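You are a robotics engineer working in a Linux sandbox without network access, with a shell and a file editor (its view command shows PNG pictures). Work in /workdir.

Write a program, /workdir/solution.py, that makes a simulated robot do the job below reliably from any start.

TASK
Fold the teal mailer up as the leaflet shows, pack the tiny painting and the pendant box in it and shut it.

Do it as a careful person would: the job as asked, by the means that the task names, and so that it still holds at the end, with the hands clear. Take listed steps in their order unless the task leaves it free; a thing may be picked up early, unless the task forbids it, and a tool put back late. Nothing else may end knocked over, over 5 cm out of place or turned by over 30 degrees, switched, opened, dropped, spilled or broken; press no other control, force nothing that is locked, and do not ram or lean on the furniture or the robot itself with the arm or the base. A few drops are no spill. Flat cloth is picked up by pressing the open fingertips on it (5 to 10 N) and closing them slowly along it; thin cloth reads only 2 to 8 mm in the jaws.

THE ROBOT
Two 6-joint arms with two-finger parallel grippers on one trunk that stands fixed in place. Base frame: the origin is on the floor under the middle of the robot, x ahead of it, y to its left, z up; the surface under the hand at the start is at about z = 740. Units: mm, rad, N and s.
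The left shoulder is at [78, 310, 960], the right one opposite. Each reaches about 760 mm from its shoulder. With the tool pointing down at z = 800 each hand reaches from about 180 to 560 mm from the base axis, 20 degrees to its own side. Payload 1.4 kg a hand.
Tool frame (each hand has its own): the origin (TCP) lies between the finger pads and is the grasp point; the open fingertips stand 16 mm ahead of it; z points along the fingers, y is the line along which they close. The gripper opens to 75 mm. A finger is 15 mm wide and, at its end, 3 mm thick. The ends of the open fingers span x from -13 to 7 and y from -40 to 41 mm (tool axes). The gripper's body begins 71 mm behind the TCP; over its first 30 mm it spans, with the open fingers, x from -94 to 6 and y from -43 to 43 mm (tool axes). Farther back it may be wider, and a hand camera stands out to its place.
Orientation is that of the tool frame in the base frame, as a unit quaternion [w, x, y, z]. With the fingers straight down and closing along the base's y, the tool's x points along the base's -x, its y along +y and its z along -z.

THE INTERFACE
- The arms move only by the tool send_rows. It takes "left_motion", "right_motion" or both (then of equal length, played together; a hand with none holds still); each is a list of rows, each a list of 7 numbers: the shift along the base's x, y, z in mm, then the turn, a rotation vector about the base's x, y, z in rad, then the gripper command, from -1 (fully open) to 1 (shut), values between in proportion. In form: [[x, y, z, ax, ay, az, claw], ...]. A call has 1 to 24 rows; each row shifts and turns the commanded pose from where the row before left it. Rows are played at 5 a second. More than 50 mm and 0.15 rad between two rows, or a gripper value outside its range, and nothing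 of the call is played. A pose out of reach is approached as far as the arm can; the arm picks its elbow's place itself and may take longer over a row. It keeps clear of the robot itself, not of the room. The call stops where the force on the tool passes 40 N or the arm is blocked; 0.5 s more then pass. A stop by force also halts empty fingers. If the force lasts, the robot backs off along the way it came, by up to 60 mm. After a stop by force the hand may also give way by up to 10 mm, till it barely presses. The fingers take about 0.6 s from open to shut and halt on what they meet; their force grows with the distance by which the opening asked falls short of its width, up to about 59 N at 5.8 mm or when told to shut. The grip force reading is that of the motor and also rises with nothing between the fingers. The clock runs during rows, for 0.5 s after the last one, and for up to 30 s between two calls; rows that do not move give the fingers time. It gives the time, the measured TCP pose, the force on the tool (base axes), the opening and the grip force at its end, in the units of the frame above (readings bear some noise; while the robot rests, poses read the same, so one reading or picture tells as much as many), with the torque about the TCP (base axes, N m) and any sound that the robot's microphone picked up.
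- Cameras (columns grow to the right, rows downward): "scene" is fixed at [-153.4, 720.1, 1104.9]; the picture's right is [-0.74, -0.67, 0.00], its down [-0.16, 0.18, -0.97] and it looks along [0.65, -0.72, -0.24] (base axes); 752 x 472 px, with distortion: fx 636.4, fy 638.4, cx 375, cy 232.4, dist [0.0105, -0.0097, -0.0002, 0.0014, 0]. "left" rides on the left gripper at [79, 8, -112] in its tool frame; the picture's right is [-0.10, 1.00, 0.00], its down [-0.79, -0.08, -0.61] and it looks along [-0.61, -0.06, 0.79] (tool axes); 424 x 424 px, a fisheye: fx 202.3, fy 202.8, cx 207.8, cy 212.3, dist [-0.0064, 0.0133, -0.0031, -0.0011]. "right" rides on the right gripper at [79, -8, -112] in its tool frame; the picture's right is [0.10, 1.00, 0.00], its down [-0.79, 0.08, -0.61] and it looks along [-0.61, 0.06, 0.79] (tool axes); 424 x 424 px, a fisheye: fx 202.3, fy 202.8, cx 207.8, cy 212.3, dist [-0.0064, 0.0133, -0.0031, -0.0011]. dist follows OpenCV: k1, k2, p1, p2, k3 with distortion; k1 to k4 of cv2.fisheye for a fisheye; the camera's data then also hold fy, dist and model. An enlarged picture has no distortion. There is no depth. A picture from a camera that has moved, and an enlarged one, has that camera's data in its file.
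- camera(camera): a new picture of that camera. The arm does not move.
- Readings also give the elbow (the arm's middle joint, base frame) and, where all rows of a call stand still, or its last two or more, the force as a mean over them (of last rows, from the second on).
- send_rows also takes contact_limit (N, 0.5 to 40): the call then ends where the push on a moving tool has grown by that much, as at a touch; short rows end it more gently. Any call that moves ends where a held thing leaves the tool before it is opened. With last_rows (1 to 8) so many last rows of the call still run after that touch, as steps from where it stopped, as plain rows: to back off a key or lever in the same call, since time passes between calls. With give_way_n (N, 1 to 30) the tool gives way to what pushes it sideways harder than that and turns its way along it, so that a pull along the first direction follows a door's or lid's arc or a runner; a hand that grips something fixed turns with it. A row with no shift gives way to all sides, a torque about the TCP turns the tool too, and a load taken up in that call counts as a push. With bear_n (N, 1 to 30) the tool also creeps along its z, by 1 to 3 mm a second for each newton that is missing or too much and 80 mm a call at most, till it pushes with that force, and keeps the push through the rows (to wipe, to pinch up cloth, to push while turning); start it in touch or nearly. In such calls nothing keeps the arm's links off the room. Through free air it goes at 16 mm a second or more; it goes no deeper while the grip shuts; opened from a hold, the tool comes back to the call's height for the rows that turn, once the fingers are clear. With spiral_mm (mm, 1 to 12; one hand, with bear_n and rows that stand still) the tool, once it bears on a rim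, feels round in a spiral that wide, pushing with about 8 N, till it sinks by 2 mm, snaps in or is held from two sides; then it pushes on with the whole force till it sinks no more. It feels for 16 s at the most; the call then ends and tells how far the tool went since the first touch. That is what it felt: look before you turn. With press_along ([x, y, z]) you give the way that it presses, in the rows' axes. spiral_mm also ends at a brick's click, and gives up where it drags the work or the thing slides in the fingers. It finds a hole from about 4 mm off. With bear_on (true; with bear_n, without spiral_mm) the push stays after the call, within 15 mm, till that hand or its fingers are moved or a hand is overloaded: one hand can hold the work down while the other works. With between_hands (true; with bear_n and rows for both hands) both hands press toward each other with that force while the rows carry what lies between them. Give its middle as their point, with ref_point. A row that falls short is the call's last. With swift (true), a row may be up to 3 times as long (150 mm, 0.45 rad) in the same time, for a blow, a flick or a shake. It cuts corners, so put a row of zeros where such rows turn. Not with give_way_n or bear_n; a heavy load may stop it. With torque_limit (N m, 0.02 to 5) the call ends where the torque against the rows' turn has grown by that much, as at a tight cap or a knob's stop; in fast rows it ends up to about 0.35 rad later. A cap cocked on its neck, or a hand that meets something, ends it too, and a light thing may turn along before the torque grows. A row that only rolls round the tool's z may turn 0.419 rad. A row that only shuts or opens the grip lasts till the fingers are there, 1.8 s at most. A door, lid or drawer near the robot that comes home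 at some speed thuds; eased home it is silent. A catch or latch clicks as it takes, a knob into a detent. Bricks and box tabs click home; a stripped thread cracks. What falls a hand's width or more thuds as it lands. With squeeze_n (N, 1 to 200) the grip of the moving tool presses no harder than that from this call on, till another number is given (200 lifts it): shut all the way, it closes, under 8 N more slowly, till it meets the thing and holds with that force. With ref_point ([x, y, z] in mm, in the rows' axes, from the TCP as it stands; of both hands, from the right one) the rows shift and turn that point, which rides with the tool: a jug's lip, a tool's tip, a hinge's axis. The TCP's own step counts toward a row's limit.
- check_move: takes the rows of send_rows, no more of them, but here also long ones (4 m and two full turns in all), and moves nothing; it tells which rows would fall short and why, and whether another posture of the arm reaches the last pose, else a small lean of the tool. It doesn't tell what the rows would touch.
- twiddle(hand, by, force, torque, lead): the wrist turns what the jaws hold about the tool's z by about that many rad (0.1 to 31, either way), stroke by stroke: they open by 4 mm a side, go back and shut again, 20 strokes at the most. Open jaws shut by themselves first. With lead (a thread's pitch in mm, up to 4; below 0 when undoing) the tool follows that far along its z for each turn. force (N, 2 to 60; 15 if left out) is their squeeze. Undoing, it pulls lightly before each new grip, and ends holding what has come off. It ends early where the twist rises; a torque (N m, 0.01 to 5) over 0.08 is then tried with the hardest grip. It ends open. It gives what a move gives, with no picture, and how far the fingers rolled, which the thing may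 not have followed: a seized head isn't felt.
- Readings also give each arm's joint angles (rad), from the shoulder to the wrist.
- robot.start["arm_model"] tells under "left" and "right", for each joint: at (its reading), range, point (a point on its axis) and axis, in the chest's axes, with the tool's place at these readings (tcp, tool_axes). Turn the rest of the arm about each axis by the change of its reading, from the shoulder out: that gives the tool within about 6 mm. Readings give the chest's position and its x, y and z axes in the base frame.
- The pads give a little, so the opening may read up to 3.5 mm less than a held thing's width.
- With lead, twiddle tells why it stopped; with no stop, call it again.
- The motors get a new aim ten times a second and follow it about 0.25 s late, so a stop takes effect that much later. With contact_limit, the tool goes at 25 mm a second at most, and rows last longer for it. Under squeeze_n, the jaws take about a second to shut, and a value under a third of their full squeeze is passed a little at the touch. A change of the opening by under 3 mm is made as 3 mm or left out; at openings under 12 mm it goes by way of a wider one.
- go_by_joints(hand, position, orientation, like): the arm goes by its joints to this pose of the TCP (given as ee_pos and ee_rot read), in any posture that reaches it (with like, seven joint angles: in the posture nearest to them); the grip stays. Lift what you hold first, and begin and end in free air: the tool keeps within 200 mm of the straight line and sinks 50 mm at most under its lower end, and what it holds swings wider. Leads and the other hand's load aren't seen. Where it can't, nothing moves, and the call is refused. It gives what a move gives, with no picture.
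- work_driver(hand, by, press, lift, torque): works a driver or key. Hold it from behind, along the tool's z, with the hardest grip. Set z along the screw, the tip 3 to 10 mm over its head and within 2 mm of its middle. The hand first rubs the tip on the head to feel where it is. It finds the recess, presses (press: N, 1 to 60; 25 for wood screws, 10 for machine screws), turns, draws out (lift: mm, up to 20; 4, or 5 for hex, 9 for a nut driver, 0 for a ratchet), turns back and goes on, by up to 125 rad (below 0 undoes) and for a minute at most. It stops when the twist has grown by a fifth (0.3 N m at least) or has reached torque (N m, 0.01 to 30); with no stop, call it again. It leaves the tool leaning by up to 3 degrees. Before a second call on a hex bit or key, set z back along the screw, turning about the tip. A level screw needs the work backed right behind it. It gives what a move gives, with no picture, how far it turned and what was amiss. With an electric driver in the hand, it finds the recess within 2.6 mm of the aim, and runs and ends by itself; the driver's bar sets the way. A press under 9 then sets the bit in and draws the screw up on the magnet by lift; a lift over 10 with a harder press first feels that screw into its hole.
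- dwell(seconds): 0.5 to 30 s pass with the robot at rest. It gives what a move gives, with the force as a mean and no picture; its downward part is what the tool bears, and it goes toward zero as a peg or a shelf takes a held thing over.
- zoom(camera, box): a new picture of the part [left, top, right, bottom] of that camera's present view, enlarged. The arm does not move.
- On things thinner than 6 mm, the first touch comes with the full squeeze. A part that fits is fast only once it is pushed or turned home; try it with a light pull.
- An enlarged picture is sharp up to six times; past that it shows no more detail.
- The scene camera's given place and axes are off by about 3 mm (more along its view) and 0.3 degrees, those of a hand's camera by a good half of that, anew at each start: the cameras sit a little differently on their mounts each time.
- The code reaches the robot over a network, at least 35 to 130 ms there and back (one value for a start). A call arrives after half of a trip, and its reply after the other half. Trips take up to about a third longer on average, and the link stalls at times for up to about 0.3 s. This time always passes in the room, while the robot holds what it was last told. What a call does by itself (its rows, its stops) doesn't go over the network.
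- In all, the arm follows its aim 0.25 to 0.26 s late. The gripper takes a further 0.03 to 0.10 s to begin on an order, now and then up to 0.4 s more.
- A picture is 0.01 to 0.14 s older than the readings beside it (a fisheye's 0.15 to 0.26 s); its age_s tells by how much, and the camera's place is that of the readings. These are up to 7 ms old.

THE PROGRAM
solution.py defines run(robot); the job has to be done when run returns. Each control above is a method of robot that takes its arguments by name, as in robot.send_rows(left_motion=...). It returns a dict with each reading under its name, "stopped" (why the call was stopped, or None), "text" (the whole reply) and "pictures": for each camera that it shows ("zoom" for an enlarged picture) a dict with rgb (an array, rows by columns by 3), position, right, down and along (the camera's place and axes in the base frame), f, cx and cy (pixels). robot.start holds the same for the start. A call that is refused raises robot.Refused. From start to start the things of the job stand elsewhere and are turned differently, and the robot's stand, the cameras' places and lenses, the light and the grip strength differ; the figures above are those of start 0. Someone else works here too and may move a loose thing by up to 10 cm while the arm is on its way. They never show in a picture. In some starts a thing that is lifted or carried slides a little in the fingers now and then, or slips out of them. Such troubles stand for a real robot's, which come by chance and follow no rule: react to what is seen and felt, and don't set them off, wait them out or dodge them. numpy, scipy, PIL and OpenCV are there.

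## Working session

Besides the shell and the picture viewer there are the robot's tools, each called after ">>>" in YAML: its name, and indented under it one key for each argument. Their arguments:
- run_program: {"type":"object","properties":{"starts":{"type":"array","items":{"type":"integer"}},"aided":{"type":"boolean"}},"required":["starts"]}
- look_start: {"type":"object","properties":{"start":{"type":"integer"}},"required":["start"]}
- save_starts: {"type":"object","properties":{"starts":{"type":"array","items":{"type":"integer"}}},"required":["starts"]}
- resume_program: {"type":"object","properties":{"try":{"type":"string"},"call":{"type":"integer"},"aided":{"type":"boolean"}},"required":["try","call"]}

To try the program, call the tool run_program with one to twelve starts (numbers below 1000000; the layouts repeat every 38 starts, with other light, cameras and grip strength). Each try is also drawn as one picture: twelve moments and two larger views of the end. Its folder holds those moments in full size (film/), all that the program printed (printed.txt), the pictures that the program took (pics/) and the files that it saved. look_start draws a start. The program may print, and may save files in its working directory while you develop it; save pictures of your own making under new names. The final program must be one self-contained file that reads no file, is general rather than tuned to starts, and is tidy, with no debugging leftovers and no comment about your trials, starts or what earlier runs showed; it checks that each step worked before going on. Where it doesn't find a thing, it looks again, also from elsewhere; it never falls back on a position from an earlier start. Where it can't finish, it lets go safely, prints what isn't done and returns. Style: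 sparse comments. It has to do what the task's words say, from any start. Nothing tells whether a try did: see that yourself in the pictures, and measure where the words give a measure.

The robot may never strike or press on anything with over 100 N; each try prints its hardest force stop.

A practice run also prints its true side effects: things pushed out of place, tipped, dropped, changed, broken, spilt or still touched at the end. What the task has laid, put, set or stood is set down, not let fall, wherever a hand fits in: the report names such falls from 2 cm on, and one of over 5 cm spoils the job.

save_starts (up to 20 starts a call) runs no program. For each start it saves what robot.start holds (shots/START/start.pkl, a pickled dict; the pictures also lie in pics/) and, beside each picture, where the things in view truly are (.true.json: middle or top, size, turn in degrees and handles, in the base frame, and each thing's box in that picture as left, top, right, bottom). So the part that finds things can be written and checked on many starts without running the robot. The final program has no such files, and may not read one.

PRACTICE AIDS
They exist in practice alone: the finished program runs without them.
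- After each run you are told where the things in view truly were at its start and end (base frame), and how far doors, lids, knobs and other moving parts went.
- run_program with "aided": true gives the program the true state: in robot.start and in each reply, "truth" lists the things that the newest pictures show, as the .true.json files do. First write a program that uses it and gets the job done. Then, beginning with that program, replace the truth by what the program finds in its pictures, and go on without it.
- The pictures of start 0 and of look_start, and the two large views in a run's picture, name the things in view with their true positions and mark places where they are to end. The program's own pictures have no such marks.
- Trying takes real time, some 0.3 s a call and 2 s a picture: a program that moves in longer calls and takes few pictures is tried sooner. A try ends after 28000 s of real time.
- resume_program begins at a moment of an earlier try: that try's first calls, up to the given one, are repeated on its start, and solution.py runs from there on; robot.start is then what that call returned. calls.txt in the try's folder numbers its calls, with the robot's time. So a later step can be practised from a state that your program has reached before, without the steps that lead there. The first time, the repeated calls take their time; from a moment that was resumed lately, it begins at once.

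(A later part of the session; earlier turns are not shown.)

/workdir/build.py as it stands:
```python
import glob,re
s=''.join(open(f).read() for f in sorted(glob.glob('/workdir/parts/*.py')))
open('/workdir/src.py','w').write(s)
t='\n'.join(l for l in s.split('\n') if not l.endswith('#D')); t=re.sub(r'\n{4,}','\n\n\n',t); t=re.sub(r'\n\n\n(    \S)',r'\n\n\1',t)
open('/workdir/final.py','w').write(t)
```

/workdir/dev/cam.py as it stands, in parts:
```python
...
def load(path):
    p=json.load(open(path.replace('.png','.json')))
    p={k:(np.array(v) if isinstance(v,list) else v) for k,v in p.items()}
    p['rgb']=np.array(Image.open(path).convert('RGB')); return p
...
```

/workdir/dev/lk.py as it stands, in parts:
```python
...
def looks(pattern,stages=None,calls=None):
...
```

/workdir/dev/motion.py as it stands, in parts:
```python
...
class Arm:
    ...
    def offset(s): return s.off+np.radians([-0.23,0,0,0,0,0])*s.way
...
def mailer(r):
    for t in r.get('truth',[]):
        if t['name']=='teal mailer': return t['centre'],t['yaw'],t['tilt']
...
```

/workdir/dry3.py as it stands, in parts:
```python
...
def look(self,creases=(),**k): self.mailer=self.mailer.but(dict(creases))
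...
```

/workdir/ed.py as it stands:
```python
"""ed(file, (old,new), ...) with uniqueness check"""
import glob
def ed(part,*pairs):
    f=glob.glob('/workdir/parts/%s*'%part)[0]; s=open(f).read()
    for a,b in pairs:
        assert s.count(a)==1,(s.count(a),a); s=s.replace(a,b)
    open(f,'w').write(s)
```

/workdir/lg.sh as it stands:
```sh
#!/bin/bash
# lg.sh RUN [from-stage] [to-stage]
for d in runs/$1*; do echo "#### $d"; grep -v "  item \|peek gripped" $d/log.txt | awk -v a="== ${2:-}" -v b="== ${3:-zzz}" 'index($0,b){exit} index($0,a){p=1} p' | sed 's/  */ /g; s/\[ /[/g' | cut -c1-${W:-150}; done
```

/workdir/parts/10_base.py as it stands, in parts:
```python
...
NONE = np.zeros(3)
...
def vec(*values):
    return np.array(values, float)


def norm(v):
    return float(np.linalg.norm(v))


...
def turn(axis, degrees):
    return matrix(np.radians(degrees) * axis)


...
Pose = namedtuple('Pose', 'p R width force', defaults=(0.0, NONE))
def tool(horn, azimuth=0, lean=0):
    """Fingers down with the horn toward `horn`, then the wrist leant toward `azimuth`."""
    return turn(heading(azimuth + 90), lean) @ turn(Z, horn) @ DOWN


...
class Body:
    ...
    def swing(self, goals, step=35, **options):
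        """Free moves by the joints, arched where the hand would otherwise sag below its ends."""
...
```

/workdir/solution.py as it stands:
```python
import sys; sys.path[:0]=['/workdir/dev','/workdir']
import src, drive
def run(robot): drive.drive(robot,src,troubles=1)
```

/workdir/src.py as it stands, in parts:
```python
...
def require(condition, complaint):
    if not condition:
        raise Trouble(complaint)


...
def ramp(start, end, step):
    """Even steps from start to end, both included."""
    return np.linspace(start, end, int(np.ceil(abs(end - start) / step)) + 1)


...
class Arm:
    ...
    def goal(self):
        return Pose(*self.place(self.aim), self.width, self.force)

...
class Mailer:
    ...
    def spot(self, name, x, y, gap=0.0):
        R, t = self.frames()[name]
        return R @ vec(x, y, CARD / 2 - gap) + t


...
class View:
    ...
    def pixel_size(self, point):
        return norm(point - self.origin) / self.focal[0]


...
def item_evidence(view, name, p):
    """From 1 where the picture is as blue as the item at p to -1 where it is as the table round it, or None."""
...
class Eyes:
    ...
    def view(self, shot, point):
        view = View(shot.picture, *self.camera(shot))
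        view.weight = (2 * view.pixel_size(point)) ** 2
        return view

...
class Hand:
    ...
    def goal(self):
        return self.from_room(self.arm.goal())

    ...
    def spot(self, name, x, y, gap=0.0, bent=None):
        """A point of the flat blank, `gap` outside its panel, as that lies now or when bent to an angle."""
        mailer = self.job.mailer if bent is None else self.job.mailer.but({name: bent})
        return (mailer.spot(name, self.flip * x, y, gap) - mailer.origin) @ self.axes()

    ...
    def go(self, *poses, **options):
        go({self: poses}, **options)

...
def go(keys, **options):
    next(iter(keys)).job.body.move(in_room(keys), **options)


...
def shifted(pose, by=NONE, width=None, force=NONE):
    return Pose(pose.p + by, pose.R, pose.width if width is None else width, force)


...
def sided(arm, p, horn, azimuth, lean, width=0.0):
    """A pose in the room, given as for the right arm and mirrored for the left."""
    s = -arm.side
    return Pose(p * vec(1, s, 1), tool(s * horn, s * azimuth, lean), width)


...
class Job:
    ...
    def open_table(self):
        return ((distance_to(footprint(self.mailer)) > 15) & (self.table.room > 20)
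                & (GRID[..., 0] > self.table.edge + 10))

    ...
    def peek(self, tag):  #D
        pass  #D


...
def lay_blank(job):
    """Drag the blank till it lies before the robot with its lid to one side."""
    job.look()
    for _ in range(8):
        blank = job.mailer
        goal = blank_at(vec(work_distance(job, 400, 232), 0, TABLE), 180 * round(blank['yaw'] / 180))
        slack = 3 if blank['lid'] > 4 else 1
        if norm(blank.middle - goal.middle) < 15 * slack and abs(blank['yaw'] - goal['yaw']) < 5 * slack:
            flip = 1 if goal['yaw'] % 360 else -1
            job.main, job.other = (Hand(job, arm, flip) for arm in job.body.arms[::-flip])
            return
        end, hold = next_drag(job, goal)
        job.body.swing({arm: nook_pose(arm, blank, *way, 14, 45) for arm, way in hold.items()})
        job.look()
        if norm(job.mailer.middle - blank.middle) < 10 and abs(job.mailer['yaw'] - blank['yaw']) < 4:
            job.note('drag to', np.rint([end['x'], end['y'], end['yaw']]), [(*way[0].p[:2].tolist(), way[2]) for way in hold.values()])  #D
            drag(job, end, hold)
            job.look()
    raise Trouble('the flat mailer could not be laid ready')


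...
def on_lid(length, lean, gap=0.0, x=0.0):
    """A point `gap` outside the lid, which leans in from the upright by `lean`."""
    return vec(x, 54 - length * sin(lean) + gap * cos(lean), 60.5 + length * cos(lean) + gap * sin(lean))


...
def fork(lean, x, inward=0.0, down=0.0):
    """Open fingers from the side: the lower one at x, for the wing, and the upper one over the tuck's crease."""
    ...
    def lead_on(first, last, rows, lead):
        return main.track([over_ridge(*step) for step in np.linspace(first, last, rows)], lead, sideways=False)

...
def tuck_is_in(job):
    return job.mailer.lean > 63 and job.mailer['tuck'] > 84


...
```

```bash
cd /workdir && sed -i 's/work_distance(job, 400, 232)/work_distance(job, 400, 232)/' src.py && python3 dry3.py "[(370,180,190,602),(385,180,190,617),(400,180,190,660)]"; sed -n 60,135p parts/10_base.py
```

```text
370 180
  lift_lid_end       reach 0.53 plat 91 table -22 xmax 477 gap 203 rows 69
  fold_back          reach 0.33 plat 91 table -22 xmax 502 gap 28 rows 80
  fold_front         reach 0.28 plat 21 table -9 xmax 502 gap 15 rows 136
  fold_first_ears    reach 0.43 plat 3 table 4 xmax 587 gap 92 rows 150
  fold_second_ears   reach 0.43 plat 25 table 4 xmax 589 gap 92 rows 137
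  stand_walls_up     reach 0.37 plat 63 table 8 xmax 508 gap 38 rows 108
  close_first_side   reach 0.51 plat 55 table 9 xmax 472 gap 20 rows 246
  close_second_side  reach 0.42 plat 44 table 12 xmax 479 gap 23 rows 286
  pack               reach 0.69 plat 77 table 43 xmax 570 gap 121 rows 193
  crease_wings       reach 0.45 plat 98 table 105 xmax 545 gap 53 rows 75
  crease_tuck        reach 0.12 plat 55 table 32 xmax 531 gap 29 rows 85
  shut_lid           reach 0.34 plat 70 table 21 xmax 520 gap 51 rows 164
385 180
  lift_lid_end       reach 0.51 plat 105 table -23 xmax 491 gap 203 rows 69
  fold_back          reach 0.33 plat 105 table -23 xmax 516 gap 28 rows 80
  fold_front         reach 0.31 plat 35 table -10 xmax 516 gap 15 rows 136
  fold_first_ears    reach 0.40 plat 19 table 3 xmax 603 gap 92 rows 150
  fold_second_ears   reach 0.49 plat 41 table 3 xmax 604 gap 92 rows 137
  stand_walls_up     reach 0.42 plat 79 table 7 xmax 524 gap 38 rows 108
  close_first_side   reach 0.57 plat 70 table 9 xmax 488 gap 20 rows 246
  close_second_side  reach 0.47 plat 60 table 11 xmax 495 gap 23 rows 286
  pack               reach 0.75 plat 91 table 43 xmax 570 gap 123 rows 191
  crease_wings       reach 0.40 plat 112 table 104 xmax 560 gap 54 rows 75
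  crease_tuck        reach 0.15 plat 64 table 31 xmax 547 gap 29 rows 85
  shut_lid           reach 0.39 plat 86 table 19 xmax 536 gap 50 rows 164
400 180
  lift_lid_end       reach 0.47 plat 120 table -25 xmax 505 gap 200 rows 69
  fold_back          reach 0.33 plat 120 table -25 xmax 530 gap 29 rows 80
  fold_front         reach 0.34 plat 39 table -10 xmax 531 gap 15 rows 136
  fold_first_ears    reach 0.36 plat 34 table 2 xmax 613 gap 92 rows 150
  fold_second_ears   reach 0.52 plat 50 table 2 xmax 614 gap 92 rows 137
  stand_walls_up     reach 0.45 plat 87 table 6 xmax 533 gap 38 rows 108
  close_first_side   reach 0.60 plat 80 table 8 xmax 497 gap 20 rows 246
  close_second_side  reach 0.51 plat 70 table 11 xmax 505 gap 23 rows 286
  pack               reach 0.77 plat 101 table 43 xmax 570 gap 125 rows 191
  crease_wings       reach 0.37 plat 112 table 103 xmax 570 gap 54 rows 75
  crease_tuck        reach 0.17 plat 68 table 30 xmax 556 gap 29 rows 85
  shut_lid           reach 0.42 plat 96 table 17 xmax 546 gap 49 rows 164
def matrix(rotation_vector):
    return cv2.Rodrigues(np.asarray(rotation_vector, float))[0]


def rotvec(R):
    return cv2.Rodrigues(R)[0].ravel()


def quaternion(R):
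    v = rotvec(R)
    return np.r_[np.cos(norm(v) / 2), np.sin(norm(v) / 2) * unit(v)].tolist()


def turn(axis, degrees):
    return matrix(np.radians(degrees) * axis)


def ramp(start, end, step):
    """Even steps from start to end, both included."""
    return np.linspace(start, end, int(np.ceil(abs(end - start) / step)) + 1)


# ---------------------------------------------------------------- arms
# The hand's place is the point midway between its fingertips. Its "horn" is the bulge of
# the gripper along the tool's -x; the camera sits on the opposite side.

JOINT_RANGE = np.array([[-2.583, 3.019], [-1.536, 2.059], [0.035, 3.054],
                        [-1.536, 1.536], [0.035, 3.107], [-2.059, 2.059]])
JOINT_STIFFNESS = vec(80, 80, 80, 10, 10, 10) * 1000
JOINT_FRICTION, LOAD_FRICTION = np.radians([0.43, 0.16, 0.15, 0.51, 0.62, 0.59]), 0.13
JOINT_SAG = np.radians([0, 0, -0.2, 0, 0, 0])
BACKLASH = np.radians([0.12, 0.07, 0.02, 0.07, 0.1, 0.12])
# An arm's errors: joint offsets, the hand's tilt, the wrist's shift and its gradient, the camera's seat.
USUAL_ERROR = np.r_[np.radians([0, 0.2, 0.25, 0.55, 0, 0, 0, -0.8, 0]), 1, 1.3, 2.7,
                    1.5, -0.9, -4.6, 0, 1, 1.2, 2.2, 0.9, 1.5, 1.2, 0, -1.2, 0, 0, 0]
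ERROR_SPREAD = np.r_[np.radians([0.2, 0.2, 0.2, 1.5, 1.5, 1.5, 0.2, 0.4, 0.05]), 5.4, 3.8, 1,
                     [0.75] * 9, [1.7] * 3, [0.0035] * 3]
UPPER_ARM, FOREARM = 264.0, np.hypot(245, 60)
WRIST_TO_TIP = vec(44, 0, 182.3)
TIP_AHEAD = 16.0
FULL_WIDTH, ANY_SQUEEZE = 75.0, 200
DOWN = np.diag([-1.0, 1, -1])
TOOL_BALLS = np.array([[0, 0, -8, 10], [-15, 0, -45, 32], [-20, 35, -100, 32], [-20, -35, -100, 32],
                       [-68, 35, -100, 32], [-68, -35, -100, 32], [-44, 0, -145, 40], [79, 0, -128, 22]])

Pose = namedtuple('Pose', 'p R width force', defaults=(0.0, NONE))


def tool(horn, azimuth=0, lean=0):
    """Fingers down with the horn toward `horn`, then the wrist leant toward `azimuth`."""
    return turn(heading(azimuth + 90), lean) @ turn(Z, horn) @ DOWN


def tool_along(fingers, horn):
    z, x = unit(fingers), -unit(horn)
    return np.stack([x, np.cross(z, x), z], 1)


def arm_base(side):
    return vec(60, 300 * side, 960)


def links(side, q):
    """Shoulder, elbow, forearm's end, wrist, fingertips and the tool's orientation."""
    R = matrix(-side * q[0] * Z)
    shoulder = arm_base(side) + 20 * R[:, 0]
    R = R @ matrix(q[1] * Y)
    elbow = shoulder + UPPER_ARM * R[:, 2]
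    R = R @ matrix((q[2] - np.pi / 2) * Y)
    end = elbow + R @ vec(245, 0, 60)
    R = R @ matrix((q[3] - np.pi / 2) * Y)
    wrist = end - 74 * R[:, 2]
    R = R @ matrix(side * (q[4] - np.pi / 2) * X) @ matrix(side * q[5] * Z) @ DOWN
    return shoulder, elbow, end, wrist, wrist + R @ WRIST_TO_TIP, R
```

```bash
cd /workdir && cat parts/80_sides.py
```

```text
# ---------------------------------------------------------------- ears and side walls
# The mailer faces the robot, and each hand's x points to its own side.

def fold_ear(hand, name, heights, azimuths):
    """Sweep an ear inward."""
    job, name, path = hand.job, hand.own(name), []
    for a in range(-30, 150, 8):
        azimuth = np.interp(a, [0, 135], azimuths)
        path.append(Pose(hand.spot(name, 120, np.interp(a, [70, 146], heights), 7, a), tool(azimuth + 90, azimuth, 55)))
    aside = 8 * np.sign(heights[0])
    hand.hover(shifted(path[0], vec(55, aside, 20)))
    hand.go(shifted(path[0], vec(8, aside, 0)), rows=5)
    hand.go(*path, step=12)
    job.peek('ear')  #D
    job.body.wait(12)
    hand.hover(*path[:10:-3], shifted(path[10], vec(60, 0, 30)), step=12)
    job.look({name: 82})
    if agreement(job.views, job.mailer.but({name: 0})) > agreement(job.views, job.mailer) + 30:
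        job.mailer = job.mailer.but({name: 0})


def ears_folded(hand):
    return all(hand.job.mailer[hand.own(name)] for name in ('back ear', 'front ear'))


def fold_ears(hand):
    for name, heights, azimuths in 2 * [('back ear', (81, 70), (-5, -40)), ('front ear', (-73, -73), (-20, -15))]:
        if not hand.job.mailer[hand.own(name)]:
            fold_ear(hand, name, heights, azimuths)
    require(ears_folded(hand), 'an ear still stands out')


def leaning(out, front):
    """Fingers that close across the side wall, the wrist leant outward and toward the robot."""
    return turn(Y, out) @ tool(90, -90, front)


def astride(x, z, out, width, force=(0, 0)):
    """Fingers on both sides of the side wall, the inner one at x and z."""
    return by_finger(vec(x, -10, z), leaning(out, 31), width, -X, vec(force[0], 0, force[1]))


def side_is(hand, angles):
    return all(hand.job.mailer[name] == angle for name, angle in side_angles(hand.flip, *angles).items())


def raise_side(hand, holder, lift):
    """While the holder lifts the mailer, get under this side's flaps and stand them up."""
    R, hold = leaning(50, 10), holder.goal()
    hand.hover(at(245, -15, 70, R))
    hand.go(at(240, -15, 14, R), rows=3)
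    holder.follow(lift)
    hand.job.peek('lifted')  #D
    hand.go(at(190, -15, 16, R), rows=3)
    path = [Pose(on_wall(X, 88.3, 102, a, 5) - 15 * Y,
                 leaning(np.interp(a, [20, 90], [50, 40]), np.interp(a, [20, 70], [10, 31]))) for a in range(20, 93, 6)]
    go({holder: [hold], hand: path[:1]}, rows=5)
    hand.job.peek('side 20')  #D
    hand.go(*path, step=12)
    hand.job.look(side_angles(hand.flip, *UPRIGHT))
    require(side_is(hand, UPRIGHT), 'a side wall did not come up')


def roll_side(hand, width):
    """Roll the inner wall over the top of the outer one till it is level."""
    hand.follow([astride(85 - 39 * sin(a) + 4 * cos(a), 60 + 39 * cos(a) + 4 * sin(a), 40 - 19 * a / 90,
                         min(width, 1.6 * a), (-1.8 * cos(a), -1.8 * sin(a))) for a in np.arange(0, 91, 7.5)])
    hand.job.peek('rolled')  #D


def catch_side(hand):
    """Push up a side wall that has been rolled before and has sprung open."""
    hand.hover(astride(125, 120, 40, 66))
    hand.go(astride(105, 82, 40, 66), astride(44, 74, 40, 66, (-1.5, 0)), step=6)


def pull_back_wall(hand):
    """Bring the back wall upright by its ear, so that both ears come within the fingers' reach."""
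    path = [Pose(on_wall(Y, 54, 34, angle, -27) + 85 * X, leaning(0, lean))
            for angle, lean in np.linspace((hand.job.mailer['back'], 45), (91, 55), 7)]
    hand.hover(at(110, -10, 100, path[0].R, 44), shifted(path[0], vec(7, -10, 35), 44))
    hand.go(shifted(path[0], 7 * X, 44), rows=4)
    hand.go(path[0], rows=8, squeeze_n=8)
    hand.track(path[1:])
    hand.job.peek('pulled')  #D
    hand.job.body.wait(6)
    hand.go(shifted(path[-1], 7 * X, 44), rows=4)


def clasp(hand):
    """Pinch both of this side's ears and wipe them down till the back wall stands just short of upright."""
    job, R, lead = hand.job, leaning(0, 50), NONE
    hand.go(at(92, 16, 27, R, 44), rows=4)
    hand.go(at(85, 16, 27, R), rows=8, squeeze_n=6)
    require(norm(hand.pose().p - hand.goal().p) < 9, 'the fingers did not get round both ears')
    job.mailer = job.mailer.but({'back': 82})
    for _ in range(6):
        job.look({'front': 88})
        missing = 89.5 - job.mailer['back']
        if missing < 2.5:
            break
        goal = swung(hand.pose(), 54 * Y, X, min(missing, 10))
        lead = hand.settle(Pose(goal.p, R, force=-4 * Z), lead)
        job.peek('wiped')  #D
        job.mailer = job.mailer.but({'back': job.mailer['back'] + 0.6 * missing})
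    require(-2 < missing < 4, 'the back wall does not stand upright')
    hand.go(hand.pose()._replace(R=R, width=0, force=-3 * Z), rows=3)
    hand.go(hand.goal(), rows=4, squeeze_n=22)
    job.peek('clasped')  #D


def lead_down(hand):
    """Lead the inner wall down into the mailer, with the other finger outside."""
    down = 0, -1
    hand.go(astride(47, 60, 19, 52, down), astride(47, 55, 17, 50, down), astride(48, 46, 13, 49, down), step=3)
    hand.go(astride(52, 20, 0, 42, down), step=5)
    hand.go(astride(55, 6, -2, 42, (0, -2)), step=4)
    hand.job.peek('floor')  #D


def seat_tabs(hand):
    """Pinch the inner wall home at the floor, then wipe it down so that its tabs click into the slots."""
    R, body = leaning(-2, 31), hand.job.body
    clicks = body.clicks
    for _ in range(3):
        hand.go(astride(62, 6, -2, 30, (0, -1)), step=3, squeeze_n=40)
        hand.go(at(85, -10, 6, R, force=-Z), rows=8)
        hand.job.peek('pinched')  #D
        hand.go(at(85, -10, 6, R), rows=4, squeeze_n=4)
        hand.go(at(85, -10, 8, R, 24), rows=4)
        hand.go(at(85, -10, 26, R, 24), rows=3)
        hand.go(at(85, -10, 26, R), rows=7, squeeze_n=6)
        hand.track([at(85, -10, z, R, force=-force * Z) for z, force in np.linspace((24, 4), (14, 9), 4)])
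        hand.job.peek('seated')  #D
        hand.go(hand.pose()._replace(R=R, width=0, force=-3 * Z), rows=3)
        hand.go(shifted(hand.goal(), width=24), rows=4)
        if body.clicks > clicks:
            break
    hand.hover(at(85, -30, 90, R, 24), rows=4)


def press_edge(hand):
    R = tool(180, -15, 55)
    hand.hover(at(95, -20, 100, R))
    hand.go(at(73, -5, 72, R), rows=3)
    for force in 5, 12:
        hand.go(at(73, -5, 61, R, force=-force * Z), rows=4)
    hand.go(at(73, -5, 64, R), rows=3)
    hand.hover(at(90, -20, 100, R), rows=3)


def on_lid(length, lean, gap=0.0, x=0.0):
    """A point `gap` outside the lid, which leans in from the upright by `lean`."""
    return vec(x, 54 - length * sin(lean) + gap * cos(lean), 60.5 + length * cos(lean) + gap * sin(lean))


def hold_side(hand):
    R = leaning(0, 50)
    hand.hover(at(85, -30, 95, R, 34))
    hand.go(at(85, -8, 50, R, 34), at(85, -8, 30, R, 34), rows=3)
    hand.pinch(at(85, -8, 30, R), 'the side wall', rows=4, squeeze_n=30)
    hand.go(at(85, -8, 30, R, force=-5 * Z), rows=3)
    hand.job.look()


def leave_side(hand):
    grip = hand.pose()._replace(R=hand.goal().R, width=0)
    hand.go(grip, rows=3)
    hand.go(grip._replace(width=30), rows=4)
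    hand.hover(at(85, -10, 95, grip.R, 30), at(170, -60, 130, tool(180, 0, 40), 30))


def bend_lid_back(hand):
    """Take the lid's wings out of the side walls' way."""
    job, R = hand.job, tool(115, -65, 58)
    start = job.mailer.lean
    before = Pose(on_lid(82, start, -25, 60), R)
    hand.hover(shifted(before, vec(50, -40, 0)), before)
    hand.go(*(Pose(on_lid(82, lean, -3, 60), R) for lean in ramp(start, -30, 6)), step=12)
    job.peek('lid back')  #D
    job.body.wait(5)
    hand.hover(Pose(on_lid(82, 0, -25, 60), R), at(200, -40, 150, leaning(30, 20)))
    job.look({'lid': -3})


def close_side(hand, holder, pivot, tilt):
    job, hold = hand.job, holder.goal()
    if job.mailer[hand.own('inner')] > 30:
        catch_side(hand)
    else:
        raise_side(hand, holder, [swung(shifted(hold), pivot * X, Y, a) for a in np.linspace(0, tilt, 5)])
        roll_side(hand, 66)
    lead_down(hand)
    seat_tabs(hand)
    job.look(side_angles(hand.flip, *LATCHED))
    if side_is(hand, LATCHED):
        press_edge(hand)
    leave_side(holder)
    job.look()


def fold_first_ears(job):
    hold_front(job.main)
    fold_ears(job.other)
    leave_front(job.main)
    job.look({'front': 82})


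def fold_second_ears(job):
    hold_front(job.other)
    fold_ears(job.main)


def stand_walls_up(job):
    pull_back_wall(job.main)
    clasp(job.main)
    leave_front(job.other)
    job.look()
    require(job.mailer['front'] > 80, 'the front wall fell back')
    bend_lid_back(job.other)


def close_first_side(job):
    close_side(job.other, job.main, 214, 8)


def close_second_side(job):
    bring_home(job.other)
    hold_side(job.other)
    close_side(job.main, job.other, 90, 12)
```

```bash
cd /workdir && python3 - <<'EOF'
from ed import ed
ed('35',("""    patches = [(view, item_evidence(view, name, p)) for view in sorted(views, key=lambda view: view.pixel_size(p))[:8]]
    patches = [(view, evidence) for view, evidence in patches if evidence is not None][:4]
""","""    patches = ((view, item_evidence(view, name, p)) for view in sorted(views, key=lambda view: view.pixel_size(p)))
    patches = list(islice(((view, evidence) for view, evidence in patches if evidence is not None), 4))
"""))
ed('65',("""    for attempt in range(3):
        allowed = job.open_table()
        if attempt == 0 and near is not None:
            allowed &= np.linalg.norm(GRID - near, axis=-1) < 150
        else:
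            x, y = (380, -300) if attempt < 2 else (420, -120)
            job.body.swing({arm: sided(arm, vec(x, y, 940), 0, 180, 25) for arm in job.body.arms})
""","""    for outlook in [None] * (near is not None) + [(380, -300, 25), (340, -260, 0), (420, -120, 25)]:
        allowed = job.open_table()
        if outlook:
            x, y, lean = outlook
            job.body.swing({arm: sided(arm, vec(x, y, 940), 0, 180, lean) for arm in job.body.arms})
        else:
            allowed &= np.linalg.norm(GRID - near, axis=-1) < 150
"""))
ed('60',("(GRID[..., 0] > self.table.edge + 10))","(GRID[..., 0] > self.table.edge - 15))"))
ed('75',("""def front_grip(hand, angle, force=NONE):
    return Pose(hand.spot('front', 35, -86, bent=angle), turn(X, 90 - angle) @ tool(180, 0, 40), force=force)""",
"""def front_grip(hand, x, angle, force=NONE):
    return Pose(hand.spot('front', x, -86, bent=angle), turn(X, 90 - angle) @ tool(180, 0, 40), force=force)"""),
("""    grip = front_grip(hand, start['front'])
""","""    aside = np.interp(start['x'], [365, 400], [0, 35])  # keeps the hand's camera off the platform
    grip = front_grip(hand, aside, start['front'])
"""),("front_grip(hand, 88, -6 * Z)","front_grip(hand, aside, 88, -6 * Z)"))
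EOF
sed -n 1,30p parts/10_base.py; ls runs | tail -8; W=200 ./lg.sh 081_start65; W=200 ./lg.sh 079_start65 | head -14
```

```text
"""Fold the teal mailer, pack the painting and the pendant box in it, and shut it.

Units are mm, N, s and degrees; joint angles are in rad.
"""
from collections import namedtuple
from contextlib import suppress

import cv2
import numpy as np
from scipy import ndimage

TABLE = 740.0
X, Y, Z = np.eye(3)
NONE = np.zeros(3)


class Trouble(Exception):
    """A step did not come out as planned."""


def require(condition, complaint):
    if not condition:
        raise Trouble(complaint)


# ---------------------------------------------------------------- geometry

def vec(*values):
    return np.array(values, float)

077_start62
077_start63
077_start64
077_start65
078_start65
079_start65
080_start65
081_start65
#### runs/081_start65
568 == crease_tuck t=824
577 peek tuck held d[-3 1 -0] t1 lid=12 w-=58 | L[34 20 182] e[-1 -1 -3] w3 R[89 17 108] e[-1 -2 -3] w3
579 peek tuck d[-3 -3 1] t7 tuck=100 w+=59 lid=-11 | L[33 71 165] e[-2 1 5] w3 R[91 54 118] e[1 -2 -4] w3
582 peek tuck d[-4 -1 -0] t0 tuck=62 w+=57 lid=11 front=90 | L[34 10 170] e[-1 1 1] w3 R[90 19 107] e[1 -3 -6] w3
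598 look [427, 0, -93] t0 tuck=59 w+=60 lid=4 | err 0.0 0.7 -0.4 
599 == shut_lid t=880
603 peek forks d[-0 -1 -1] t0 tuck=85 lid=12 | L[82 11 131] e[-1 -2 -1] w75 R[82 12 131] e[0 0 -1] w75
605 peek forks d[5 -3 0] t0 tuck=82 w+=97 lid=14 w-=92 | L[53 9 131] e[-1 -4 -2] w75 R[55 10 131] e[1 -2 -2] w75
607 peek forks d[12 -3 0] t0 tuck=79 w+=101 lid=40 w-=99 back=91 | L[52 -28 109] e[-7 -5 1] w55 R[55 -26 109] e[-4 -3 1] w56
609 peek forks d[17 -2 0] t0 w+=86 lid=36 w-=87 | L[79 -27 109] e[-2 -4 1] w55 R[79 -23 109] e[-2 0 2] w56
613 look [444, -1, -93] t0 | err 1.2 0.0 -0.1 
618 look [444, -1, -93] t0 tuck=83 lid=42 | err -0.5 -0.2 -0.1 
625 look [444, -1, -93] t0 | err 0.1 0.5 -0.3 
627 peek taken d[-0 -1 0] t0 | L[-10 -21 120] e[2 -5 -4] w52 R[79 -59 91] e[-2 0 0] w56
633 look [444, -2, -93] t0 | err 0.7 1.2 0.0 
640 look [445, -2, -93] t0 w+=88 | err 0.3 -0.2 0.2 
646 peek bent d[-0 0 -0] t0 tuck=120 lid=44 | L[-8 -8 104] e[4 4 6] w46 R[85 -16 60] e[2 -5 -4] w0
650 look [445, -2, -93] t0 | err 0.7 -0.3 0.2 tuck+8
654 peek entering d[-1 0 -0] t0 tuck=129 lid=50 | L[-10 -13 92] e[2 19 6] w42 R[85 -16 61] e[1 -5 -3] w0
658 peek entered d[-3 1 1] t0 tuck=126 lid=63 w-=88 | L[-11 -24 78] e[1 22 16] w42 R[85 -16 60] e[1 -5 -4] w0
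662 look [443, -1, -92] t0 | err -1.2 -1.3 0.5 tuck+16
666 peek entered d[1 1 0] t0 tuck=115 lid=75 | L[-11 -24 65] e[1 18 17] w48 R[84 -14 60] e[1 -4 -4] w0
670 look [443, -1, -91] t0 | err -1.1 -1.4 -0.6 tuck+20
672 peek freed d[-1 2 1] t0 tuck=102 lid=70 | L[-11 -20 73] e[1 21 0] w75 R[84 -14 60] e[1 -5 -4] w0
674 peek lowered d[-1 2 1] t0 tuck=97 lid=81 | L[-10 -25 66] e[1 19 8] w75 R[84 -14 60] e[1 -4 -4] w0
683 look [441, -1, -91] t0 | err -0.4 -0.0 0.2 
695 look [440, 1, -90] t0 tuck=88 lid=92 | err 1.2 0.3 -0.4 
END 695 t=983
#### runs/079_start65
568 == crease_tuck t=824
577 peek tuck held d[-3 1 -0] t1 lid=12 w-=58 | L[34 21 182] e[-1 -1 -3] w3 R[89 17 108] e[-1 -2 -3] w3
579 peek tuck d[-4 -2 1] t8 tuck=96 w+=58 lid=-10 | L[33 71 166] e[-2 1 4] w3 R[90 54 117] e[1 -3 -5] w3
581 peek tuck d[-11 0 -1] t11 w+=56 lid=3 | L[31 46 151] e[-4 2 19] w27 R[92 38 113] e[2 -6 -8] w2
584 peek tuck d[-8 -2 3] t0 tuck=70 w+=59 | L[31 21 167] e[-4 -1 4] w26 R[91 27 111] e[2 -7 -8] w2
600 look [431, -2, -90] t0 tuck=57 w-=54 t-=95 t+=95 front=90 i+=85 | err 0.3 0.3 -0.2 
601 == shut_lid t=883
605 peek forks d[-0 -0 0] t0 tuck=85 lid=11 w-=56 i-=85 | L[81 16 132] e[-1 0 0] w75 R[82 17 132] e[-1 0 0] w75
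607 peek forks d[8 -0 0] t0 tuck=78 w+=96 lid=18 w-=96 | L[53 14 130] e[-1 -3 -2] w75 R[53 14 130] e[-1 -2 -2] w75
609 peek forks d[16 -0 0] t0 tuck=63 w+=100 lid=46 | L[54 -27 106] e[-4 -4 -1] w57 R[55 -27 105] e[-4 -3 -3] w57
611 peek forks d[19 -1 0] t0 w+=88 lid=43 w-=88 | L[80 -26 108] e[-1 -3 0] w58 R[79 -24 107] e[-2 -1 -1] w57
615 look [450, -3, -90] t0 | err 0.7 0.9 0.5 
620 look [450, -3, -90] t0 lid=47 | err 0.1 0.7 0.4 
```

```bash
cd /workdir && sed -n 76,228p parts/30_vision.py; sed -n 1,110p parts/20_mailer.py | sed -n 55,110p
```

```text
def agreement(views, mailer):
    """The teal area that this mailer would cover in the views, less the table that it would hide."""
    frames = mailer.frames()
    return sum(cv2.sumElems(view.evidence * silhouette(view, frames))[0] * view.weight for view in views)


def search(score, values, steps, rounds):
    """Pattern search for the best score, with the steps halved after each round."""
    best = score(values)
    for scale in 0.5 ** np.arange(rounds):
        for _ in range(8):
            before = best
            for step in np.diag(steps * scale):
                for trial in (values + step, values - step):
                    result = score(trial)
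                    if result > best:
                        values, best = trial, result
                        break
            if best == before:
                break
    return best, values


def climb(views, mailer, steps, rounds=4):
    """The best agreement that the named values can give, and the mailer that gives it."""
    best, values = search(lambda values: agreement(views, mailer.but(dict(zip(steps, values)))),
                          vec(*(mailer[name] for name in steps)), vec(*steps.values()), rounds)
    return best, mailer.but(dict(zip(steps, values)))


def teal_edges(view, pixels, normals, radius):
    """How far along each normal the teal ends, and where such an end was seen at all."""
    along = np.arange(-radius - 3, radius + 8.01, 0.5)
    line = pixels[:, None] + along[:, None] * normals[:, None]
    teal, signal, table = (sample(image, line) for image in (view.teal, view.signal, view.table))
    count = len(along) - 22

    def mean(values, *shifts):
        return sum(values[:, shift:shift + count] for shift in shifts) / len(shifts)

    inside, offsets = mean(signal, 0, 1, 2), along[6:6 + count]
    seen = ((mean(teal, 0, 1, 2) > 0.7) & (mean(teal, 11, 12, 13) < 0.3)
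            & (np.maximum(mean(table, 12, 14), mean(table, 20, 22)) > 0.3))
    score = seen * (mean(signal, 4) - mean(signal, 8)) / (inside + 3) * (1 - 0.4 * np.abs(offsets) / radius)
    best, each = score.argmax(1), np.arange(len(pixels))
    profile = signal[each[:, None], best[:, None] + np.arange(2, 11)] / (inside[each, best, None] + 1e-6)
    return offsets[best] - 2.25 + 0.5 * np.clip(profile, 0, 1.1).sum(1), score[each, best] > 0.2


def outline_errors(view, frames, radius):
    """Points on the mailer's silhouette, their panels, their pixels per mm of shift, and their errors."""
    points, cuts = faces(view, frames, RIMS)
    outward = np.concatenate([RIMS[name][1] @ R.T for name, (R, _) in frames.items()])
    tangent = np.concatenate([np.cross(Z, RIMS[name][1]) @ R.T for name, (R, _) in frames.items()])
    panel = np.searchsorted(cuts, np.arange(len(points)), 'right')
    pixels = view.project(points)
    mask = fill(view.teal.shape, np.split(pixels, cuts)).astype(np.float32)
    normals = (view.project(points + tangent) - pixels)[:, ::-1] * (1, -1)
    normals /= np.linalg.norm(normals, axis=1, keepdims=True) + 1e-9
    normals *= np.sign(np.sum((view.project(points + outward) - pixels) * normals, 1))[:, None]
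    probe = sample(mask, pixels[:, None] + vec(-3, 2.5, 5)[:, None] * normals[:, None])
    keep = (probe[:, 0] > 0.9) & (probe[:, 1:].sum(1) < 0.1)
    points, panel, pixels, normals = points[keep], panel[keep], pixels[keep], normals[keep]
    if not keep.any():
        return points, panel, points, np.zeros(0)
    errors, seen = teal_edges(view, pixels, normals, radius)
    gradient = np.stack([np.sum((view.project(points + d) - pixels) * normals, 1) for d in (X, Y, Z)], 1)
    return points[seen], panel[seen], gradient[seen], errors[seen]


def align(views, mailer, spread, camera_spread, radii=(12, 8, 5, 4, 3, 3)):
    """Fit the mailer's outline to the teal edges, letting the named values and the cameras give.

    Gives the mailer, the cameras' changes, the covariance of both, and the edge points that agree.
    """
    names, start = list(spread), mailer
    homes = [(view.origin, view.axes) for view in views]
    prior = 1 / np.r_[list(spread.values()), np.tile(np.repeat(camera_spread, 3), len(views))] ** 2
    change = np.zeros(len(prior))
    for radius in radii:
        frames = mailer.frames()
        H, g, agreeing = np.diag(prior), -prior * change, 0
        for i, view in enumerate(views):
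            points, panel, gradient, errors = outline_errors(view, frames, radius)
            J = np.zeros((len(points), len(prior)))
            for k, name in enumerate(names):
                if name in ('x', 'y'):
                    J[:, k] = gradient[:, 'xy'.index(name)]
                    continue
                name = 'base' if name == 'yaw' else name
                (R, t), hinge = frames[name], PANELS[name]
                axis = Z if name == 'base' else R @ np.cross(hinge.outward, Z)
                moved = np.array([carried_by(name, other) for other in frames])[panel]
                lever = points - R @ (hinge.hinge + CARD / 2 * Z) - t
                J[:, k] = moved * np.radians(np.cross(lever, gradient) @ axis)
            first = len(names) + 6 * i
            J[:, first:first + 6] = -np.hstack([gradient, np.cross(points - view.origin, gradient)])
            weights = 1 / (1 + (4 * errors / radius) ** 2) / 2.0 ** 2
            H += J.T @ (J * weights[:, None])
            g += J.T @ (weights * errors)
            agreeing += np.sum(np.abs(errors) < 1.2)
        change += np.linalg.solve(H, g)
        mailer = start.but({name: start[name] + d for name, d in zip(names, change)})
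        shifts = change[len(names):].reshape(-1, 6)
        for view, home, shift in zip(views, homes, shifts):
            view.origin, view.axes = nudged(*home, shift)
    for view, home in zip(views, homes):
        view.origin, view.axes = home
    return mailer, shifts, np.linalg.inv(H), agreeing


def side_angles(side, *angles):
    return {(name, side): angle for name, angle in zip(('outer', 'top', 'inner'), angles)}


# The angles of the long creases are measured; the flaps are only told apart by their usual positions.
LONG_CREASES = {'front': (0, 40, 80), 'back': (0, 40, 80), 'lid': (0, 15, 30, 45, 60, 75, 90), 'tuck': (0, 55, 75, 100)}
FLAT, RAISED, SPRUNG, UPRIGHT, LATCHED = (0, 0, 0), (50, 3, 3), (52, 40, 72), (88, 5, 5), (90, 88, 92)
FLAPS = {'front ear': (0, 82), 'back ear': (0, 82), 'wing': (0, 57, 88)}
POSITIONS = ([{name: angle} for name, angles in LONG_CREASES.items() for angle in angles]
             + [{(name, side): angle} for side in (1, -1) for name, angles in FLAPS.items() for angle in angles]
             + [side_angles(side, *angles) for side in (1, -1) for angles in (FLAT, RAISED, SPRUNG, UPRIGHT, LATCHED)])


def fit_mailer(views, guess):
    """The mailer near a guess that fits the views, and its agreement with them."""
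    creases = [name for name in LONG_CREASES if guess[name]]
    _, mailer = climb(views, guess, {'x': 8, 'y': 8, 'yaw': 4, **dict.fromkeys(creases, 8)}, 3)
    spread = {'x': 20, 'y': 20, 'yaw': 10, **dict.fromkeys(creases, 12)}
    fitted = align(views, mailer, {name: spread.get(name, 3) for name in mailer.values if name != 'base'},
                   (1.0, 0.003), (8, 5, 4, 3, 3))[0]
    mailer = mailer.but({name: fitted[name] for name in spread})
    mailer = mailer.but({name: min(mailer[name], 92) for name in ('front', 'back', 'lid')})
    return agreement(views, mailer), mailer


def recognise(views, guess):
    """Fit the mailer, giving up whatever part of the guess the views speak against."""
    score, mailer = fit_mailer(views, guess)
    for _ in range(4):
        rivals = [max((mailer.but(position) for position in POSITIONS), key=lambda rival: agreement(views, rival))]
        if agreement(views, rivals[0]) < score + 500:
            rivals = []
        if score < 0.65 * sum(np.maximum(view.evidence, 0).sum() * view.weight for view in views):
            rivals += [climb(views, mailer.but({'yaw': guess['yaw'] + yaw}), {'x': 40, 'y': 40, 'yaw': 10}, 2)[1]
                       for yaw in (-30, 0, 30)]
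        best = max([fit_mailer(views, rival) for rival in rivals], key=lambda fit: fit[0], default=(score, mailer))
        if best[0] < score + 500:
            break
        score, mailer = best
    return mailer
        return Mailer({**self.values, **changes})

    @property
    def origin(self):
        return vec(self['x'], self['y'], TABLE)

    @property
    def axes(self):
        return turn(Z, self['yaw'])

    @property
    def middle(self):
        """The middle of the flat blank."""
        return self.origin + self.axes @ (65 * Y)

    @property
    def lean(self):
        """How far the lid leans in from the upright."""
        return self['back'] + self['lid'] - 90

    def frames(self):
        """For each panel, the motion that takes it from the flat blank to the room."""
        frames = {'base': (self.axes, self.origin)}
        for name, panel in PANELS.items():
            if panel.parent:
                R0, t0 = frames[panel.parent]
                R = turn(vec(panel.outward[1], -panel.outward[0], 0), self[name])
                hinge = panel.hinge + CARD / 2 * Z
                frames[name] = R0 @ R, R0 @ (hinge - R @ hinge) + t0
        return frames

    def spot(self, name, x, y, gap=0.0):
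        R, t = self.frames()[name]
        return R @ vec(x, y, CARD / 2 - gap) + t


def rim_points(outline, spacing):
    """Points round an outline, anticlockwise, and its outward normals there."""
    corners = np.array(outline, float)
    if cv2.contourArea(corners.astype(np.float32), True) < 0:
        corners = corners[::-1]
    points, normals = [], []
    for a, b in zip(corners, np.roll(corners, -1, 0)):
        count = int(norm(b - a) / spacing) + 1
        along = unit(b - a)
        points += [(*(a + (b - a) * k / count), 0) for k in range(count)]
        normals += [(along[1], -along[0], 0)] * count
    return np.array(points), np.array(normals)


RIMS = {name: rim_points(panel.outline, 4) for name, panel in PANELS.items()}
ROUGH_RIMS = {name: rim_points(panel.outline, 30) for name, panel in PANELS.items()}


def carried_by(hinge, name):
    return name is not None and (name == hinge or carried_by(hinge, PANELS[name].parent))
```

```bash
cd /workdir && grep -h "look" runs/07[57]_*/log.txt | grep -E "lid=9[0-9]" | cut -c1-150; tail -5 runs/077_start60/log.txt | cut -c1-150
```

```text
718   look [455, 5, -89] t0  | err 1.7 1.4 -0.1 tuck+6
730   look [455, 4, -88] t0  | err 1.8 3.5 -1.3 
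730    trouble it did not come out right
744   look [455, 4, -88] t0  | err 1.5 3.5 -1.4 
END 744 t=1020
```

```bash
cd /workdir && python3 - <<'EOF'
import pickle,glob
for d in sorted(glob.glob('runs/07[57]_*'))+['runs/081_start65']:
    L=pickle.load(open(d+'/looks.pkl','rb'))
    for l in L[-2:]:
        e,t=l['est'],l['truth']
        if t.get('lid',0)>85: print(d[5:],l['n'],' '.join('%s %.0f/%.0f'%(k if isinstance(k,str) else k[0][0],e.get(k,0),t.get(k,-1)) for k in('back','lid','tuck','front',('wing',1),('wing',-1))))
EOF
```

```text
075_start51 547 back 92/-1 lid 85/85 tuck 95/94 front 89/89 w 88/89 w 88/89
075_start54 569 back 92/-1 lid 86/89 tuck 96/91 front 92/89 w 88/89 w 88/89
081_start65 695 back 92/91 lid 92/92 tuck 90/88 front 89/89 w 88/89 w 88/89
```

```bash
cd /workdir && python3 - <<'EOF'
import pickle,glob
for d in sorted(glob.glob('runs/07[57]_*'))+['runs/081_start65']:
    L=pickle.load(open(d+'/looks.pkl','rb'))
    for l in L[-2:]:
        e,t=l['est'],l['truth']
        if e.get('lid',0)>80: print(d[5:],l['n'],' '.join('%s %.0f/%.0f'%(k if isinstance(k,str) else k[0][0],e.get(k,0),t.get(k,-1)) for k in('back','lid','tuck','front',('wing',1),('wing',-1))))
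EOF
```

```text
075_start51 547 back 92/-1 lid 85/85 tuck 95/94 front 89/89 w 88/89 w 88/89
075_start51 556 back 92/-1 lid 92/-1 tuck 90/-1 front 92/-1 w 88/89 w 88/89
075_start52 541 back 92/-1 lid 84/84 tuck 95/95 front 89/90 w 88/89 w 88/89
075_start52 550 back 92/-1 lid 92/-1 tuck 85/-1 front 90/-1 w 88/89 w 88/89
075_start53 596 back 92/-1 lid 92/-1 tuck 90/-1 front 89/-1 w 88/89 w 88/89
075_start54 569 back 92/-1 lid 86/89 tuck 96/91 front 92/89 w 88/89 w 88/89
075_start54 578 back 92/-1 lid 91/-1 tuck 88/-1 front 91/-1 w 88/89 w 88/89
077_start56 653 back 92/-1 lid 84/84 tuck 100/95 front 90/90 w 88/88 w 88/89
077_start56 665 back 92/-1 lid 92/-1 tuck 86/-1 front 90/-1 w 88/88 w 88/89
077_start58 615 back 92/-1 lid 80/81 tuck 142/97 front 89/90 w 88/89 w 88/89
077_start58 627 back 92/-1 lid 92/-1 tuck 91/-1 front 90/-1 w 88/89 w 88/89
077_start59 706 back 92/-1 lid 92/84 tuck 99/95 front 89/90 w 88/89 w 88/89
077_start59 718 back 92/-1 lid 90/-1 tuck 88/-1 front 90/-1 w 88/89 w 88/89
077_start60 730 back 92/-1 lid 92/-1 tuck 83/-1 front 90/-1 w 88/89 w 88/89
077_start60 744 back 92/-1 lid 92/-1 tuck 91/-1 front 89/-1 w 88/89 w 88/89
077_start61 777 back 92/-1 lid 80/81 tuck 105/97 front 89/90 w 88/89 w 88/89
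077_start61 789 back 92/-1 lid 92/-1 tuck 94/-1 front 89/-1 w 88/89 w 88/89
077_start63 697 back 92/-1 lid 84/84 tuck 89/95 front 89/90 w 88/89 w 88/89
077_start63 709 back 92/-1 lid 92/-1 tuck 99/-1 front 89/-1 w 88/89 w 88/89
081_start65 683 back 92/91 lid 81/81 tuck 95/97 front 88/89 w 88/89 w 88/89
081_start65 695 back 92/91 lid 92/92 tuck 90/88 front 89/89 w 88/89 w 88/89
```

```bash
cd /workdir && python3 - <<'EOF'
from ed import ed
ed('10',("from contextlib import suppress\n","from contextlib import suppress\nfrom itertools import islice\n"))
ed('85',("vec(0, np.interp(lean, [5, 18, 45], [-14, -9, 3]), np.interp(lean, [3, 20], [8, 3]))",
 "vec(0, np.interp(lean, [5, 18], [-10, -8]), np.interp(lean, [3, 20], [7, 3]))"),
("""                 [fork(a, 75, 2, np.interp(a, [18, 45], [2, 1.4])) for a in ramp(first, 50, 3)],
                 [fork(50, x, 0, 1) for x in (80, 86, 92, 97)]):
""","""                 [fork(a, 75, 2, np.interp(a, [18, 45], [2, 1.4])) for a in ramp(first, 50, 3)]):
"""),
("""    require(job.mailer.lean > 36, 'the wings did not go in')
    if job.mailer.lean < 46:
        missing = on_lid(104.5, 50) - on_lid(104.5, job.mailer.lean)
        go({hand: [hand.goal()._replace(p=hand.goal().p + missing)] for hand in hands}, rows=4)
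        job.look()
""","""    for _ in range(2):
        if 30 < job.mailer.lean < 46:
            missing = on_lid(104.5, 50) - on_lid(104.5, job.mailer.lean)
            go({hand: [shifted(hand.goal(), missing, force=hand.goal().force)] for hand in hands}, rows=4)
            job.look()
    require(wings_are_in(job), 'the wings did not go in')
    go({hand: [shifted(hand.goal(), 22 * X, force=-1.3 * Z)] for hand in hands}, rows=4)
    job.peek('forks')  #D
"""),
("""def lower_lid(job):""","""def wings_are_in(job):
    return job.mailer.lean > 40 and all(job.mailer['wing', side] > 80 for side in (1, -1))


def lower_lid(job):"""),
("lead_on((51, 116, 5, 2.5, 2, 2), (58, 116, 12, 1.2, 2.5, 1.5), 6, lead)","lead_on((51, 116, 5, 2.3, 2, 2), (58, 116, 12, 0.6, 2.5, 1.5), 6, lead)"),
("lead_on((lean + 2, 116, lean - 44, 1.2, 2.5, 1.5), (lean + missing, 114, 26, 1.2, 2.5, 1.5), 6, lead)","lead_on((lean + 2, 116, lean - 44, 0.4, 2.5, 1.5), (lean + missing, 114, 26, 0.2, 2.5, 1.5), 6, lead)"),
("""    return job.mailer.lean > 63 and job.mailer['tuck'] > 84
""","""    return job.mailer.lean > 63 and job.mailer['tuck'] > np.interp(job.mailer.lean, [80, 90], [84, 76])


def is_shut(job):
    return job.mailer.lean > 85 and tuck_is_in(job) and wings_are_in(job)
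"""),
("""    if not tuck_is_in(job):
        lower_lid(job)
""","""    if not wings_are_in(job):
        lower_lid(job)
    if not tuck_is_in(job):
"""))
ed('90',("lambda job: job.mailer.lean > 85 and tuck_is_in(job)","is_shut"))
EOF
python3 build.py && python3 dry3.py "[(370,180,190,602),(400,0,290,760)]" | grep -E "^[0-9]|ears|shut|TROUBLE"; sed -i 's/troubles=1/troubles=3/' solution.py; cat solution.py
```

```text
370 180
  fold_first_ears    reach 0.36 plat 25 table 4 xmax 587 gap 64 rows 151
  fold_second_ears   reach 0.43 plat 25 table 4 xmax 589 gap 92 rows 137
  shut_lid           reach 0.34 plat 71 table 21 xmax 524 gap 55 rows 168
400 0
  fold_first_ears    reach 0.36 plat 34 table 2 xmax 613 gap 92 rows 150
  fold_second_ears   reach 0.52 plat 50 table 2 xmax 614 gap 92 rows 137
  shut_lid           reach 0.42 plat 96 table 17 xmax 550 gap 54 rows 168
import sys; sys.path[:0]=['/workdir/dev','/workdir']
import src, drive
def run(robot): drive.drive(robot,src,troubles=3)
```

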